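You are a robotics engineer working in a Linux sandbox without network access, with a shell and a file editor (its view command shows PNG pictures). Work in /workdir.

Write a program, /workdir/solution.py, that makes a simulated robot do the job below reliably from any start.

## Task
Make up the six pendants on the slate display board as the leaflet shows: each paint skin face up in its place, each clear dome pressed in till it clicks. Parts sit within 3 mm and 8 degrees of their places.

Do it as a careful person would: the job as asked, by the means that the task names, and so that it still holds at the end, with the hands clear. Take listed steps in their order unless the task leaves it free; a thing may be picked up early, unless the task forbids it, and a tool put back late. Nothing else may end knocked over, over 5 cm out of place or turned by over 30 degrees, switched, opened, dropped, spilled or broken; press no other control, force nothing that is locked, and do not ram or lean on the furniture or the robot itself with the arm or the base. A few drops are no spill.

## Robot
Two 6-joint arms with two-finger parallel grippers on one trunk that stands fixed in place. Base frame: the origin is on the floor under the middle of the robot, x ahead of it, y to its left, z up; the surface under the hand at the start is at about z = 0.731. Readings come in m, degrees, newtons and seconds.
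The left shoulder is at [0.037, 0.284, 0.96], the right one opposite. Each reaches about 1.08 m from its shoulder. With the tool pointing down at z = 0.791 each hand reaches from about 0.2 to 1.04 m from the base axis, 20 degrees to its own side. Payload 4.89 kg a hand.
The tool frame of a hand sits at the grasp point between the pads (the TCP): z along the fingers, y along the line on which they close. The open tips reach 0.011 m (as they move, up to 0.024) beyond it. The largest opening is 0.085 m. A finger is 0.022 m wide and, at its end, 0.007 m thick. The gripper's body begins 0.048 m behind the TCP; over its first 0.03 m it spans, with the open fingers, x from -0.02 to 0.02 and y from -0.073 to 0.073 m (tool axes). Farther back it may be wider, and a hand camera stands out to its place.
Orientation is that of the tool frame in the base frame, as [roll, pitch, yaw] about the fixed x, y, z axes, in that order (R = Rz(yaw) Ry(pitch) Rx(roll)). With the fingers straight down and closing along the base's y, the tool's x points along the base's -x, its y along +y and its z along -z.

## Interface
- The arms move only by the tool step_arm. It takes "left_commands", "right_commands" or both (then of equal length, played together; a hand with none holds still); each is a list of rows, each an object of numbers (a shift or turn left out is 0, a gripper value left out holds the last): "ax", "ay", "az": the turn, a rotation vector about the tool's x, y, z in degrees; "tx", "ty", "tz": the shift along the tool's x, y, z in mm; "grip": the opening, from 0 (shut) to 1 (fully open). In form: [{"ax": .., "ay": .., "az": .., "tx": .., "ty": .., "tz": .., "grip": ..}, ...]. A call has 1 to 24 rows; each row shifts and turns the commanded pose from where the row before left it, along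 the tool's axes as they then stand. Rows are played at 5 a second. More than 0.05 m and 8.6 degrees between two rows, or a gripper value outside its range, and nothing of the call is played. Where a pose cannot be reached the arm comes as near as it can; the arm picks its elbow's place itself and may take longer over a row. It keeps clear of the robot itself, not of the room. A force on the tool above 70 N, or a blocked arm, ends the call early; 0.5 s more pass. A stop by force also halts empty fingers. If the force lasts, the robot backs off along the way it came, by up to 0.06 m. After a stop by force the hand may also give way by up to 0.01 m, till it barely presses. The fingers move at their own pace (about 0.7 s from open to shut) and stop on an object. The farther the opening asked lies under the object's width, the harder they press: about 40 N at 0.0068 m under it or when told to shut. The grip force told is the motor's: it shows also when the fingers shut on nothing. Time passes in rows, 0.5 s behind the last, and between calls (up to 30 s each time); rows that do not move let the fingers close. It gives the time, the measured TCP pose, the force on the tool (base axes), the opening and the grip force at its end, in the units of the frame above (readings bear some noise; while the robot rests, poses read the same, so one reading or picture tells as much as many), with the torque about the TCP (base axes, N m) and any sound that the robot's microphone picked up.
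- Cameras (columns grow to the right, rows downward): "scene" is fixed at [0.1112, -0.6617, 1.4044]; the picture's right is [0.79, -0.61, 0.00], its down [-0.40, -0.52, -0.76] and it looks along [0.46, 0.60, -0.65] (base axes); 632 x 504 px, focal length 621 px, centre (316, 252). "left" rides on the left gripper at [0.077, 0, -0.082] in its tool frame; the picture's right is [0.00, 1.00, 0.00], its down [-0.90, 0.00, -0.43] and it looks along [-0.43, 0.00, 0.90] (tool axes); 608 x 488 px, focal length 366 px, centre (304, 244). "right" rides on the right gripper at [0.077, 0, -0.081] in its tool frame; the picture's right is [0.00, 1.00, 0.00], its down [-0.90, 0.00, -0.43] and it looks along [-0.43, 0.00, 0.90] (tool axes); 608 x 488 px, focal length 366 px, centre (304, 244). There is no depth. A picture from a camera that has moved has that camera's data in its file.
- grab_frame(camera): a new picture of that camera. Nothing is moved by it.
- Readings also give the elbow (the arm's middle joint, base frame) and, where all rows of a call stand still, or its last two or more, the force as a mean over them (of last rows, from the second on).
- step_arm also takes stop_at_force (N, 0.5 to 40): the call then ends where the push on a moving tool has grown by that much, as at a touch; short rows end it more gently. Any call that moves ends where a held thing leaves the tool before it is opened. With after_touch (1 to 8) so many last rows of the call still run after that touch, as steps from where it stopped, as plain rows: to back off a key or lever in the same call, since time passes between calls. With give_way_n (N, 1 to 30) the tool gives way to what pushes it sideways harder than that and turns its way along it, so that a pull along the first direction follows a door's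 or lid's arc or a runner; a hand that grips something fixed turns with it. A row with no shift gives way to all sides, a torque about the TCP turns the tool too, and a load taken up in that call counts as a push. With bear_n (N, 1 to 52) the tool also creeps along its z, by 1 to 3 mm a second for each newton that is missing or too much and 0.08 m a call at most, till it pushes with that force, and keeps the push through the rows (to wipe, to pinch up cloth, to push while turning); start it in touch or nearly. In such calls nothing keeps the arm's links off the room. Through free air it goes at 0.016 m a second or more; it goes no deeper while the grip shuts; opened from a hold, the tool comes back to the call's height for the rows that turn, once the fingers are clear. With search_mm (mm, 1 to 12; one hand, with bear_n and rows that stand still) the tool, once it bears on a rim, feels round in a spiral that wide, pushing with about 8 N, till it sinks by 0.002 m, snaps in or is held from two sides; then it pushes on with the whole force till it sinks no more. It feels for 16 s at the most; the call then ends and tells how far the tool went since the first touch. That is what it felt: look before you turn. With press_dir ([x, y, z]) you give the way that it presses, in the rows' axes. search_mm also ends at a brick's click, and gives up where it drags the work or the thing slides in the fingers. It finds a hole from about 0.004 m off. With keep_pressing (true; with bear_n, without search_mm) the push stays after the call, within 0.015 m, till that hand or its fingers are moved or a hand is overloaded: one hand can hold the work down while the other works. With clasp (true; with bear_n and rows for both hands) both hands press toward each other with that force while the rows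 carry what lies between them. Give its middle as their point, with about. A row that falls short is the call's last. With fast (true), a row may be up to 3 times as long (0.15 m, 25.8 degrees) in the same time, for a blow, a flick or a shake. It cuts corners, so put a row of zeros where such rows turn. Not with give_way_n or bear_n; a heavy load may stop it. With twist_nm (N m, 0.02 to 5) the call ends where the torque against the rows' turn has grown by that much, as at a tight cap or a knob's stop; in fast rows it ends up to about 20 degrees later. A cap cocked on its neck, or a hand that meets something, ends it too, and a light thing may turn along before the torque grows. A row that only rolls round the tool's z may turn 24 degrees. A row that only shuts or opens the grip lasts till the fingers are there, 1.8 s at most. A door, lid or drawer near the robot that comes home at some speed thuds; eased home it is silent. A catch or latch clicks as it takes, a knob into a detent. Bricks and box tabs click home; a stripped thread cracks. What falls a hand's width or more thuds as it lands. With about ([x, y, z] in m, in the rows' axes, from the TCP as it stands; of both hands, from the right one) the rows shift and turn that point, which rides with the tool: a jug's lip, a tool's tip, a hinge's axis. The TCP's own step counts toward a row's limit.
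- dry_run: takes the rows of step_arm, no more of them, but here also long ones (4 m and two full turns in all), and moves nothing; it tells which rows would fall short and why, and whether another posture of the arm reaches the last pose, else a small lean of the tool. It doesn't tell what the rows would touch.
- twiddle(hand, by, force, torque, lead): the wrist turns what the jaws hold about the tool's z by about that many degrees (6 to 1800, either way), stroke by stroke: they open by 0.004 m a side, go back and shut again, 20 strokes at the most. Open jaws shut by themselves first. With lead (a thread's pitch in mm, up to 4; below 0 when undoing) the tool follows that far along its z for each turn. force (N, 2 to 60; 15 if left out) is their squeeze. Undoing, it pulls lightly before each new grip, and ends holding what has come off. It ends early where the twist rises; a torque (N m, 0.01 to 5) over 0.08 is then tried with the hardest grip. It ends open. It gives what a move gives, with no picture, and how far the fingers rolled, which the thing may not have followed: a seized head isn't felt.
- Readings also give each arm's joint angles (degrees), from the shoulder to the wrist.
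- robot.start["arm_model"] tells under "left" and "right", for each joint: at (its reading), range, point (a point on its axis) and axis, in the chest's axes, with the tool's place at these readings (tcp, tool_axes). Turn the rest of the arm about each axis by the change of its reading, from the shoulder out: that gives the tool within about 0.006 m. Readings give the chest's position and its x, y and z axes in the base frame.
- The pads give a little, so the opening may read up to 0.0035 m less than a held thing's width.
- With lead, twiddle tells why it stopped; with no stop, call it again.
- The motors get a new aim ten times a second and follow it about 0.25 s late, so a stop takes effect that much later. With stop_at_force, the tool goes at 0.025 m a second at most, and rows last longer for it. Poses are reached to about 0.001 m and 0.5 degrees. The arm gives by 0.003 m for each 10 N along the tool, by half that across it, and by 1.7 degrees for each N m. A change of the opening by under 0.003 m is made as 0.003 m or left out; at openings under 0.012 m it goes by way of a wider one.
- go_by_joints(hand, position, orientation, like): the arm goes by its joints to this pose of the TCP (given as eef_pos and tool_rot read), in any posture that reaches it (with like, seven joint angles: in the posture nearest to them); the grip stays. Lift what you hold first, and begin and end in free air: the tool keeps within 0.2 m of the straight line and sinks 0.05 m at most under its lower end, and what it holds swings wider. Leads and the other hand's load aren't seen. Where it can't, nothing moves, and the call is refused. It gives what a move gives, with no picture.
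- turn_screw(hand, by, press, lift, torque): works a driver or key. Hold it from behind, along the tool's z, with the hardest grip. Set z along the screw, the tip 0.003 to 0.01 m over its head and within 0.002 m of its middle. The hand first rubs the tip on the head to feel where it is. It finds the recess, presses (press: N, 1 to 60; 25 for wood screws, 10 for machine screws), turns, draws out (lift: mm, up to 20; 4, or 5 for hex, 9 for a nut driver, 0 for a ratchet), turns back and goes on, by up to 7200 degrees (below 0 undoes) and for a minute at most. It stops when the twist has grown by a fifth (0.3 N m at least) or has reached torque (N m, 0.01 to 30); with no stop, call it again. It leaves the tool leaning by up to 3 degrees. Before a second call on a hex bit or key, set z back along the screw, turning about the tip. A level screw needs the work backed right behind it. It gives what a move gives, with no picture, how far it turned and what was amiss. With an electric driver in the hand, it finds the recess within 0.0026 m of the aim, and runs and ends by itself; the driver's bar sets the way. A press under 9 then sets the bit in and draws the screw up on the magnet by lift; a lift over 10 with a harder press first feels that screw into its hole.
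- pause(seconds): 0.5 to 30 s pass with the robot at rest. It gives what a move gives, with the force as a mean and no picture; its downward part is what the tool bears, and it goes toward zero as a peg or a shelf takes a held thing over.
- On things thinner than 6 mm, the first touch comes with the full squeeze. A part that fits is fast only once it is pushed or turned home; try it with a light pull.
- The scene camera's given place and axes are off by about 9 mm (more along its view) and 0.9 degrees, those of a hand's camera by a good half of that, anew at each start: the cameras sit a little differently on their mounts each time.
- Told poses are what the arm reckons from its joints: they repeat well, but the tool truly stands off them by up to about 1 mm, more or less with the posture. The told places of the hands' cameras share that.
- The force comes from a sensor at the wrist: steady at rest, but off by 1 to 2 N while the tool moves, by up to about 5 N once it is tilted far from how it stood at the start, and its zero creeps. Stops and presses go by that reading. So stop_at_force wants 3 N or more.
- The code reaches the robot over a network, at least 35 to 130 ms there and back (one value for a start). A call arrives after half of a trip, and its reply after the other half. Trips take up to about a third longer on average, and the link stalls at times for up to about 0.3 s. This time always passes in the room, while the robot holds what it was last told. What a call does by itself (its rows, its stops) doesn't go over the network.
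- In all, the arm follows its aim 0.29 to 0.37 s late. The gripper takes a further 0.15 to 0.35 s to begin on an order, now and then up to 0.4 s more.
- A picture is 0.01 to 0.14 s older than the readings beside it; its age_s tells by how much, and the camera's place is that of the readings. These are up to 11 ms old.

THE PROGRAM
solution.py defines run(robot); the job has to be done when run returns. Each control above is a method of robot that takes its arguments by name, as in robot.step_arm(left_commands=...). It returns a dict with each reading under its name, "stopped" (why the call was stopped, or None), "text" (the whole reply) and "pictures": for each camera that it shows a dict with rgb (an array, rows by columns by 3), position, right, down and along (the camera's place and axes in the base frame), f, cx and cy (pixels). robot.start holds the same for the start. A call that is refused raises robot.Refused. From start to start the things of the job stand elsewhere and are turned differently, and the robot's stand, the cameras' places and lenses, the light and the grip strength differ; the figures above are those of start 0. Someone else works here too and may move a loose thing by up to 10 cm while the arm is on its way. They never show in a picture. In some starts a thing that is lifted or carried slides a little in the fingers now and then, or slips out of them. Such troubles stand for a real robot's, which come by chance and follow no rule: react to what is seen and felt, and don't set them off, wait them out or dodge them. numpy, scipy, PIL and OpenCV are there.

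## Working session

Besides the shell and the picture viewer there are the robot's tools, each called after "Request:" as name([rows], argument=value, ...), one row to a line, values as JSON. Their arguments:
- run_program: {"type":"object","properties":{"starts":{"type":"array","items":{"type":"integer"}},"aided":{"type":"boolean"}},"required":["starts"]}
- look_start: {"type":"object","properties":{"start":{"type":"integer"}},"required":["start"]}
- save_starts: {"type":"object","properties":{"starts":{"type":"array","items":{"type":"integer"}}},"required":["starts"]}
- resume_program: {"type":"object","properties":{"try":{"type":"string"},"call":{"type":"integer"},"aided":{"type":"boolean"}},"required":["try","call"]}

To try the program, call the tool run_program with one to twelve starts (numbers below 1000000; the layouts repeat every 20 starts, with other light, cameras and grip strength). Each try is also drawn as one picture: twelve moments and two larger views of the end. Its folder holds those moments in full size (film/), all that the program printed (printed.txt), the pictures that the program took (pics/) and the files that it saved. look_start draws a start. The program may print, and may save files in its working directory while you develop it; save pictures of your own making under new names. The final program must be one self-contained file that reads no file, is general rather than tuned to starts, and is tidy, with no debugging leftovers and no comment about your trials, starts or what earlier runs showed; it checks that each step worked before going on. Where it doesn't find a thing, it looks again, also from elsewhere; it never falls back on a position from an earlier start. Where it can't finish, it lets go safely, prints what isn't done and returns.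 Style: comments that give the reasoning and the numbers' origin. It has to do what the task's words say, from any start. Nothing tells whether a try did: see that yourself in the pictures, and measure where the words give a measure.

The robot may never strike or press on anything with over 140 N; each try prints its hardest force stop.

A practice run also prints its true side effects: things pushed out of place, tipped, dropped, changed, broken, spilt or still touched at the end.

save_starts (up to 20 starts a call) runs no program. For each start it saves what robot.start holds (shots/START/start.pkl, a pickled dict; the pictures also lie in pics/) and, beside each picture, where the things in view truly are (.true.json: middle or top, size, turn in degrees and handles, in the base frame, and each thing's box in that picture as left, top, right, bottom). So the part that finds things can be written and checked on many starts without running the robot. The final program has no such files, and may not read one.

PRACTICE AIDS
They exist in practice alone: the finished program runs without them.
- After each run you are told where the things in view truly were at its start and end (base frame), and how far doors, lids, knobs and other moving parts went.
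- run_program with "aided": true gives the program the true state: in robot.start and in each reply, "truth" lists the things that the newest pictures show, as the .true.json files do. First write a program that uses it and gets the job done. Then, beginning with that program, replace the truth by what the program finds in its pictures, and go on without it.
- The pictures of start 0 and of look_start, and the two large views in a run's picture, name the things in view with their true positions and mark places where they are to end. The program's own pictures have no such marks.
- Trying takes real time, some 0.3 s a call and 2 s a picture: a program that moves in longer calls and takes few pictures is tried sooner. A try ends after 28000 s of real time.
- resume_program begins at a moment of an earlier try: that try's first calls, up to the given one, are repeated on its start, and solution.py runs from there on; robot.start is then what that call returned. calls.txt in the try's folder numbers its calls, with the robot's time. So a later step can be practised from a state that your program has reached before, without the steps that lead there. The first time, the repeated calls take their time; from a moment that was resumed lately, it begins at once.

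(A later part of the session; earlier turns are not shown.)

Request:
run_program(starts=[424,426,427,428,429,430,431,432])

```text
start 424: the program ran to its end; ended at 1252 s after 677 calls; force stops 0; side effects: none; picture: runs/049_start424/film.png
truly, at the start (base frame, m): slate display board middle [0.581, 0.163, 0.738], turned 13.0 degrees; display strip middle [0.397, 0.345, 0.736], turned -78.0 degrees; display strip middle [0.584, 0.447, 0.736], turned -69.0 degrees; pendant bezel middle [0.504, 0.37, 0.734], turned -43.0 degrees; red paint skin disc middle [0.65, 0.018, 0.75], turned -81.0 degrees; pendant bezel middle [0.534, 0.294, 0.734], turned 87.0 degrees; yellow paint skin disc middle [0.668, -0.105, 0.75], turned -81.0 degrees; pendant bezel middle [0.337, 0.511, 0.734], turned 158.0 degrees; green paint skin disc middle [0.589, 0.008, 0.75], turned -81.0 degrees; pendant bezel middle [0.464, 0.478, 0.734], turned -134.0 degrees; blue paint skin disc middle [0.607, -0.114, 0.75], turned -81.0 degrees; pendant bezel middle [0.346, 0.657, 0.734], turned -50.0 degrees; purple paint skin disc middle [0.598, -0.053, 0.75], turned -81.0 degrees; pendant bezel middle [0.299, 0.352, 0.734], turned -94.0 degrees; pink paint skin disc middle [0.659, -0.044, 0.75], turned -81.0 degrees; clear dome middle [0.689, -0.212, 0.736], turned -62.0 degrees
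truly, at the end (base frame, m): slate display board middle [0.521, 0.154, 0.738], turned 12.0 degrees; display strip middle [0.513, 0.193, 0.749], turned 12.0 degrees; display strip middle [0.53, 0.115, 0.749], turned 12.0 degrees; pendant bezel middle [0.513, 0.193, 0.757], turned 12.0 degrees; red paint skin disc middle [0.458, 0.176, 0.757], turned 13.0 degrees; pendant bezel middle [0.456, 0.181, 0.757], turned 13.0 degrees; yellow paint skin disc middle [0.515, 0.188, 0.757], turned 13.0 degrees; pendant bezel middle [0.53, 0.115, 0.757], turned 13.0 degrees; green paint skin disc middle [0.57, 0.2, 0.757], turned 10.0 degrees; pendant bezel middle [0.569, 0.205, 0.757], turned 12.0 degrees; blue paint skin disc middle [0.475, 0.098, 0.757], turned 12.0 degrees; pendant bezel middle [0.586, 0.127, 0.757], turned 11.0 degrees; purple paint skin disc middle [0.532, 0.11, 0.757], turned 12.0 degrees; pendant bezel middle [0.473, 0.103, 0.757], turned 13.0 degrees; pink paint skin disc middle [0.588, 0.122, 0.757], turned 13.0 degrees; clear dome middle [0.587, 0.122, 0.766], turned -10.0 degrees
Trouble: the part has slipped out
All six pendants are made up.

start 426: the program ran to its end; ended at 1723 s after 863 calls; force stops 0; side effects: none; picture: runs/049_start426/film.png
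truly, at the start (base frame, m): slate display board middle [0.701, 0.235, 0.738], turned -104.0 degrees; display strip middle [0.496, 0.205, 0.736], turned -103.0 degrees; display strip middle [0.779, 0.568, 0.736], turned 27.0 degrees; pendant bezel middle [0.573, 0.478, 0.735], turned 51.0 degrees; red paint skin disc middle [0.764, 0.002, 0.75], turned -87.0 degrees; pendant bezel middle [0.452, 0.5, 0.735], turned -56.0 degrees; yellow paint skin disc middle [0.77, -0.122, 0.75], turned -87.0 degrees; pendant bezel middle [0.525, 0.397, 0.735], turned 176.0 degrees; green paint skin disc middle [0.702, -0.001, 0.75], turned -87.0 degrees; pendant bezel middle [0.428, 0.395, 0.735], turned -2.0 degrees; blue paint skin disc middle [0.709, -0.125, 0.75], turned -87.0 degrees; pendant bezel middle [0.53, 0.612, 0.735], turned 57.0 degrees; purple paint skin disc middle [0.705, -0.063, 0.75], turned -87.0 degrees; pendant bezel middle [0.727, 0.425, 0.735], turned 84.0 degrees; pink paint skin disc middle [0.767, -0.06, 0.75], turned -87.0 degrees; clear dome middle [0.623, 0.026, 0.742], turned 56.0 degrees
truly, at the end (base frame, m): slate display board middle [0.701, 0.235, 0.738], turned -104.0 degrees; display strip middle [0.741, 0.225, 0.749], turned -104.0 degrees; display strip middle [0.663, 0.245, 0.749], turned -104.0 degrees; pendant bezel middle [0.727, 0.169, 0.758], turned -105.0 degrees; red paint skin disc middle [0.75, 0.282, 0.757], turned -105.0 degrees; pendant bezel middle [0.679, 0.301, 0.758], turned -105.0 degrees; yellow paint skin disc middle [0.736, 0.226, 0.757], turned -105.0 degrees; pendant bezel middle [0.741, 0.225, 0.758], turned -105.0 degrees; green paint skin disc middle [0.722, 0.171, 0.757], turned -107.0 degrees; pendant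 bezel middle [0.664, 0.245, 0.758], turned -105.0 degrees; blue paint skin disc middle [0.674, 0.302, 0.757], turned -103.0 degrees; pendant bezel middle [0.65, 0.189, 0.758], turned -105.0 degrees; purple paint skin disc middle [0.658, 0.246, 0.757], turned -105.0 degrees; pendant bezel middle [0.756, 0.281, 0.758], turned -103.0 degrees; pink paint skin disc middle [0.645, 0.19, 0.757], turned -104.0 degrees; clear dome middle [0.645, 0.19, 0.767], turned 42.0 degrees
Trouble: the part is not under the fingers
Trouble: the part has slipped out
Trouble: the part has slipped out
Trouble: the part has slipped out
Trouble: the part has slipped out
Trouble: the part has slipped out
Trouble: the part is no longer where it was seen
All six pendants are made up.

start 427: the program ran to its end; ended at 1131 s after 633 calls; force stops 0; side effects: none; picture: runs/049_start427/film.png
truly, at the start (base frame, m): slate display board middle [0.654, 0.168, 0.745], turned -81.0 degrees; display strip middle [0.46, 0.184, 0.743], turned 91.0 degrees; display strip middle [0.515, 0.558, 0.743], turned -83.0 degrees; pendant bezel middle [0.714, 0.363, 0.742], turned -35.0 degrees; red paint skin disc middle [0.748, -0.005, 0.757], turned -92.0 degrees; pendant bezel middle [0.764, 0.505, 0.742], turned 174.0 degrees; yellow paint skin disc middle [0.744, -0.129, 0.757], turned -92.0 degrees; pendant bezel middle [0.613, 0.37, 0.742], turned -139.0 degrees; green paint skin disc middle [0.686, -0.003, 0.757], turned -92.0 degrees; pendant bezel middle [0.391, 0.341, 0.742], turned 36.0 degrees; blue paint skin disc middle [0.682, -0.127, 0.757], turned -92.0 degrees; pendant bezel middle [0.457, 0.425, 0.742], turned 135.0 degrees; purple paint skin disc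 middle [0.684, -0.065, 0.757], turned -92.0 degrees; pendant bezel middle [0.534, 0.355, 0.742], turned -91.0 degrees; pink paint skin disc middle [0.746, -0.067, 0.757], turned -92.0 degrees; clear dome middle [0.53, -0.219, 0.744], turned -119.0 degrees
truly, at the end (base frame, m): slate display board middle [0.654, 0.168, 0.745], turned -81.0 degrees; display strip middle [0.694, 0.174, 0.756], turned -81.0 degrees; display strip middle [0.615, 0.162, 0.756], turned -81.0 degrees; pendant bezel middle [0.687, 0.231, 0.765], turned -81.0 degrees; red paint skin disc middle [0.682, 0.23, 0.764], turned -80.0 degrees; pendant bezel middle [0.625, 0.105, 0.765], turned -82.0 degrees; yellow paint skin disc middle [0.691, 0.172, 0.764], turned -81.0 degrees; pendant bezel middle [0.696, 0.173, 0.765], turned -80.0 degrees; green paint skin disc middle [0.7, 0.115, 0.764], turned -80.0 degrees; pendant bezel middle [0.607, 0.22, 0.765], turned -81.0 degrees; blue paint skin disc middle [0.602, 0.219, 0.764], turned -82.0 degrees; pendant bezel middle [0.616, 0.163, 0.765], turned -81.0 degrees; purple paint skin disc middle [0.611, 0.162, 0.764], turned -82.0 degrees; pendant bezel middle [0.705, 0.116, 0.765], turned -80.0 degrees; pink paint skin disc middle [0.621, 0.104, 0.764], turned -80.0 degrees; clear dome middle [0.602, 0.219, 0.774], turned -107.0 degrees
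Trouble: the part is not under the fingers
Trouble: the part is no longer where it was seen
All six pendants are made up.

start 428: the program ran to its end; ended at 1256 s after 697 calls; force stops 0; side effects: none; picture: runs/049_start428/film.png
truly, at the start (base frame, m): slate display board middle [0.674, 0.148, 0.745], turned -89.0 degrees; display strip middle [0.52, 0.212, 0.743], turned -86.0 degrees; display strip middle [0.732, 0.388, 0.743], turned 82.0 degrees; pendant bezel middle [0.524, 0.372, 0.742], turned 140.0 degrees; red paint skin disc middle [0.751, -0.05, 0.757], turned -86.0 degrees; pendant bezel middle [0.519, 0.588, 0.742], turned -71.0 degrees; yellow paint skin disc middle [0.761, -0.173, 0.757], turned -86.0 degrees; pendant bezel middle [0.542, 0.496, 0.742], turned 33.0 degrees; green paint skin disc middle [0.69, -0.055, 0.757], turned -86.0 degrees; pendant bezel middle [0.429, 0.353, 0.742], turned 153.0 degrees; blue paint skin disc middle [0.699, -0.178, 0.757], turned -86.0 degrees; pendant bezel middle [0.626, 0.341, 0.742], turned -30.0 degrees; purple paint skin disc middle [0.694, -0.116, 0.757], turned -86.0 degrees; pendant bezel middle [0.417, 0.506, 0.742], turned -66.0 degrees; pink paint skin disc middle [0.756, -0.112, 0.757], turned -86.0 degrees; clear dome middle [0.582, -0.077, 0.749], turned -89.0 degrees
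truly, at the end (base frame, m): slate display board middle [0.674, 0.148, 0.745], turned -89.0 degrees; display strip middle [0.714, 0.149, 0.756], turned -89.0 degrees; display strip middle [0.634, 0.149, 0.756], turned -89.0 degrees; pendant bezel middle [0.714, 0.206, 0.765], turned -90.0 degrees; red paint skin disc middle [0.709, 0.206, 0.764], turned -89.0 degrees; pendant bezel middle [0.636, 0.091, 0.765], turned -90.0 degrees; yellow paint skin disc middle [0.711, 0.149, 0.764], turned -90.0 degrees; pendant bezel middle [0.635, 0.207, 0.765], turned -90.0 degrees; green paint skin disc middle [0.711, 0.092, 0.764], turned -90.0 degrees; pendant bezel middle [0.716, 0.091, 0.765], turned -90.0 degrees; blue paint skin disc middle [0.629, 0.206, 0.764], turned -91.0 degrees; pendant bezel middle [0.716, 0.148, 0.765], turned -88.0 degrees; purple paint skin disc middle [0.631, 0.148, 0.764], turned -89.0 degrees; pendant bezel middle [0.636, 0.149, 0.765], turned -90.0 degrees; pink paint skin disc middle [0.631, 0.092, 0.764], turned -89.0 degrees; clear dome middle [0.711, 0.148, 0.774], turned -89.0 degrees
Trouble: the part is not under the fingers
Trouble: the part is no longer where it was seen
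All six pendants are made up.

start 429: the program ran to its end; ended at 1090 s after 613 calls; force stops 0; side effects: none; picture: runs/049_start429/film.png
truly, at the start (base frame, m): slate display board middle [0.621, 0.132, 0.745], turned -88.0 degrees; display strip middle [0.373, 0.147, 0.743], turned 99.0 degrees; display strip middle [0.622, 0.425, 0.743], turned -23.0 degrees; pendant bezel middle [0.392, 0.49, 0.742], turned 108.0 degrees; red paint skin disc middle [0.721, -0.03, 0.757], turned -80.0 degrees; pendant bezel middle [0.401, 0.417, 0.742], turned 78.0 degrees; yellow paint skin disc middle [0.742, -0.152, 0.757], turned -80.0 degrees; pendant bezel middle [0.43, 0.343, 0.742], turned 57.0 degrees; green paint skin disc middle [0.66, -0.04, 0.757], turned -80.0 degrees; pendant bezel middle [0.502, 0.557, 0.742], turned -176.0 degrees; blue paint skin disc middle [0.681, -0.162, 0.757], turned -80.0 degrees; pendant bezel middle [0.43, 0.568, 0.742], turned 97.0 degrees; purple paint skin disc middle [0.67, -0.101, 0.757], turned -80.0 degrees; pendant bezel middle [0.517, 0.286, 0.742], turned 9.0 degrees; pink paint skin disc middle [0.732, -0.091, 0.757], turned -80.0 degrees; clear dome middle [0.494, 0.038, 0.743], turned 110.0 degrees
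truly, at the end (base frame, m): slate display board middle [0.621, 0.132, 0.745], turned -88.0 degrees; display strip middle [0.662, 0.132, 0.756], turned -88.0 degrees; display strip middle [0.582, 0.131, 0.756], turned -88.0 degrees; pendant bezel middle [0.584, 0.073, 0.765], turned -89.0 degrees; red paint skin disc middle [0.657, 0.19, 0.764], turned -88.0 degrees; pendant bezel middle [0.665, 0.074, 0.765], turned -85.0 degrees; yellow paint skin disc middle [0.658, 0.132, 0.764], turned -87.0 degrees; pendant bezel middle [0.663, 0.132, 0.765], turned -88.0 degrees; green paint skin disc middle [0.659, 0.073, 0.764], turned -83.0 degrees; pendant bezel middle [0.581, 0.188, 0.765], turned -88.0 degrees; blue paint skin disc middle [0.576, 0.188, 0.764], turned -88.0 degrees; pendant bezel middle [0.583, 0.13, 0.765], turned -88.0 degrees; purple paint skin disc middle [0.579, 0.13, 0.764], turned -87.0 degrees; pendant bezel middle [0.662, 0.19, 0.765], turned -88.0 degrees; pink paint skin disc middle [0.58, 0.073, 0.764], turned -89.0 degrees; clear dome middle [0.657, 0.19, 0.774], turned 113.0 degrees
All six pendants are made up.

start 430: the program ran to its end; ended at 1078 s after 613 calls; force stops 0; side effects: none; picture: runs/049_start430/film.png
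truly, at the start (base frame, m): slate display board middle [0.529, 0.125, 0.737], turned 5.0 degrees; display strip middle [0.348, 0.097, 0.735], turned 77.0 degrees; display strip middle [0.574, 0.558, 0.735], turned -121.0 degrees; red paint skin disc middle [0.578, -0.033, 0.749], turned -88.0 degrees; pendant bezel middle [0.445, 0.437, 0.734], turned 95.0 degrees; yellow paint skin disc middle [0.583, -0.157, 0.749], turned -88.0 degrees; green paint skin disc middle [0.516, -0.036, 0.749], turned -88.0 degrees; pendant bezel middle [0.436, 0.252, 0.734], turned -80.0 degrees; blue paint skin disc middle [0.521, -0.16, 0.749], turned -88.0 degrees; purple paint skin disc middle [0.518, -0.098, 0.749], turned -88.0 degrees; pendant bezel middle [0.524, 0.272, 0.734], turned 64.0 degrees; pink paint skin disc middle [0.58, -0.095, 0.749], turned -88.0 degrees; clear dome middle [0.393, -0.274, 0.736], turned 127.0 degrees; clear dome middle [0.438, -0.107, 0.742], turned -27.0 degrees; clear dome middle [0.451, -0.207, 0.742], turned -46.0 degrees; clear dome middle [0.716, -0.21, 0.736], turned -108.0 degrees
truly, at the end (base frame, m): slate display board middle [0.529, 0.125, 0.737], turned 5.0 degrees; display strip middle [0.533, 0.084, 0.748], turned -175.0 degrees; display strip middle [0.526, 0.165, 0.748], turned -175.0 degrees; pendant bezel middle [0.476, 0.079, 0.757], turned -175.0 degrees; red paint skin disc middle [0.591, 0.093, 0.756], turned -175.0 degrees; pendant bezel middle [0.584, 0.169, 0.757], turned -175.0 degrees; yellow paint skin disc middle [0.534, 0.088, 0.756], turned -175.0 degrees; pendant bezel middle [0.526, 0.165, 0.757], turned -175.0 degrees; green paint skin disc middle [0.476, 0.083, 0.756], turned -175.0 degrees; pendant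 bezel middle [0.534, 0.083, 0.757], turned -175.0 degrees; blue paint skin disc middle [0.583, 0.174, 0.756], turned -175.0 degrees; pendant bezel middle [0.468, 0.159, 0.757], turned -176.0 degrees; purple paint skin disc middle [0.526, 0.169, 0.756], turned -175.0 degrees; pendant bezel middle [0.592, 0.089, 0.757], turned -175.0 degrees; pink paint skin disc middle [0.467, 0.164, 0.756], turned -175.0 degrees; clear dome middle [0.468, 0.164, 0.766], turned 133.0 degrees
All six pendants are made up.

start 431: the program ran to its end; ended at 1938 s after 934 calls; force stops 0; side effects: none; picture: runs/049_start431/film.png
truly, at the start (base frame, m): slate display board middle [0.51, 0.23, 0.74], turned 12.0 degrees; display strip middle [0.319, 0.121, 0.738], turned -102.0 degrees; display strip middle [0.761, 0.462, 0.738], turned -4.0 degrees; pendant bezel middle [0.305, 0.431, 0.737], turned -33.0 degrees; red paint skin disc middle [0.604, -0.051, 0.752], turned -87.0 degrees; pendant bezel middle [0.551, 0.42, 0.737], turned 34.0 degrees; yellow paint skin disc middle [0.611, -0.175, 0.752], turned -87.0 degrees; pendant bezel middle [0.337, 0.305, 0.737], turned 61.0 degrees; green paint skin disc middle [0.543, -0.054, 0.752], turned -87.0 degrees; pendant bezel middle [0.431, 0.468, 0.737], turned 38.0 degrees; blue paint skin disc middle [0.55, -0.178, 0.752], turned -87.0 degrees; pendant bezel middle [0.429, 0.375, 0.737], turned 163.0 degrees; purple paint skin disc middle [0.546, -0.116, 0.752], turned -87.0 degrees; pendant bezel middle [0.346, 0.526, 0.737], turned -146.0 degrees; pink paint skin disc middle [0.608, -0.113, 0.752], turned -87.0 degrees; clear dome middle [0.258, -0.075, 0.739], turned -135.0 degrees
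truly, at the end (base frame, m): slate display board middle [0.51, 0.23, 0.74], turned 12.0 degrees; display strip middle [0.519, 0.19, 0.751], turned -168.0 degrees; display strip middle [0.502, 0.27, 0.751], turned -168.0 degrees; pendant bezel middle [0.503, 0.268, 0.76], turned -168.0 degrees; red paint skin disc middle [0.575, 0.206, 0.759], turned -169.0 degrees; pendant bezel middle [0.576, 0.201, 0.76], turned -168.0 degrees; yellow paint skin disc middle [0.519, 0.195, 0.759], turned -169.0 degrees; pendant bezel middle [0.52, 0.189, 0.76], turned -169.0 degrees; green paint skin disc middle [0.461, 0.183, 0.759], turned -169.0 degrees; pendant bezel middle [0.463, 0.178, 0.76], turned -169.0 degrees; blue paint skin disc middle [0.559, 0.285, 0.759], turned -168.0 degrees; pendant bezel middle [0.56, 0.281, 0.76], turned -168.0 degrees; purple paint skin disc middle [0.502, 0.273, 0.759], turned -168.0 degrees; pendant bezel middle [0.446, 0.257, 0.76], turned -169.0 degrees; pink paint skin disc middle [0.444, 0.262, 0.759], turned -169.0 degrees; clear dome middle [0.559, 0.286, 0.769], turned -125.0 degrees
Trouble: the part has slipped out
Trouble: the part has slipped out
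Trouble: the part is not under the fingers
Trouble: the part is no longer where it was seen
Trouble: the part has slipped out
Trouble: something lies on the spot
Trouble: something lies on the spot
Trouble: something lies on the spot
Trouble: something lies on the spot
Trouble: the part has slipped out
Trouble: the fingers did not close on the part
Trouble: the part has slipped out
Trouble: the part is no longer where it was seen
Trouble: the fingers met something on the way down
Trouble: the fingers met something on the way down
Trouble: the part has slipped out
Trouble: the part has slipped out
Trouble: the part has slipped out
All six pendants are made up.

start 432: the program ran to its end; ended at 1227 s after 696 calls; force stops 0; side effects: none; picture: runs/049_start432/film.png
truly, at the start (base frame, m): slate display board middle [0.644, 0.12, 0.735], turned -89.0 degrees; display strip middle [0.458, 0.035, 0.733], turned -43.0 degrees; display strip middle [0.567, 0.479, 0.733], turned -175.0 degrees; pendant bezel middle [0.32, 0.419, 0.732], turned -22.0 degrees; red paint skin disc middle [0.733, -0.035, 0.747], turned -74.0 degrees; pendant bezel middle [0.381, 0.575, 0.732], turned 92.0 degrees; yellow paint skin disc middle [0.767, -0.155, 0.747], turned -74.0 degrees; pendant bezel middle [0.379, 0.33, 0.732], turned 1.0 degrees; green paint skin disc middle [0.674, -0.052, 0.747], turned -74.0 degrees; pendant bezel middle [0.408, 0.508, 0.732], turned -32.0 degrees; blue paint skin disc middle [0.707, -0.172, 0.747], turned -74.0 degrees; pendant bezel middle [0.633, 0.378, 0.732], turned -19.0 degrees; purple paint skin disc middle [0.69, -0.112, 0.747], turned -74.0 degrees; pendant bezel middle [0.449, 0.263, 0.732], turned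 42.0 degrees; pink paint skin disc middle [0.75, -0.095, 0.747], turned -74.0 degrees; clear dome middle [0.677, -0.265, 0.734], turned -142.0 degrees
truly, at the end (base frame, m): slate display board middle [0.644, 0.12, 0.735], turned -89.0 degrees; display strip middle [0.684, 0.121, 0.746], turned -89.0 degrees; display strip middle [0.604, 0.12, 0.746], turned -89.0 degrees; pendant bezel middle [0.604, 0.178, 0.755], turned -90.0 degrees; red paint skin disc middle [0.679, 0.179, 0.754], turned -90.0 degrees; pendant bezel middle [0.606, 0.061, 0.755], turned -90.0 degrees; yellow paint skin disc middle [0.68, 0.122, 0.754], turned -90.0 degrees; pendant bezel middle [0.686, 0.064, 0.755], turned -90.0 degrees; green paint skin disc middle [0.682, 0.063, 0.754], turned -90.0 degrees; pendant bezel middle [0.605, 0.12, 0.755], turned -91.0 degrees; blue paint skin disc middle [0.599, 0.178, 0.754], turned -90.0 degrees; pendant bezel middle [0.684, 0.179, 0.755], turned -89.0 degrees; purple paint skin disc middle [0.6, 0.121, 0.754], turned -90.0 degrees; pendant bezel middle [0.685, 0.121, 0.755], turned -90.0 degrees; pink paint skin disc middle [0.601, 0.062, 0.754], turned -89.0 degrees; clear dome middle [0.599, 0.178, 0.764], turned -140.0 degrees
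Trouble: the part has slipped out
Trouble: the part has slipped out
Trouble: the fingers did not close on the part
All six pendants are made up.
```

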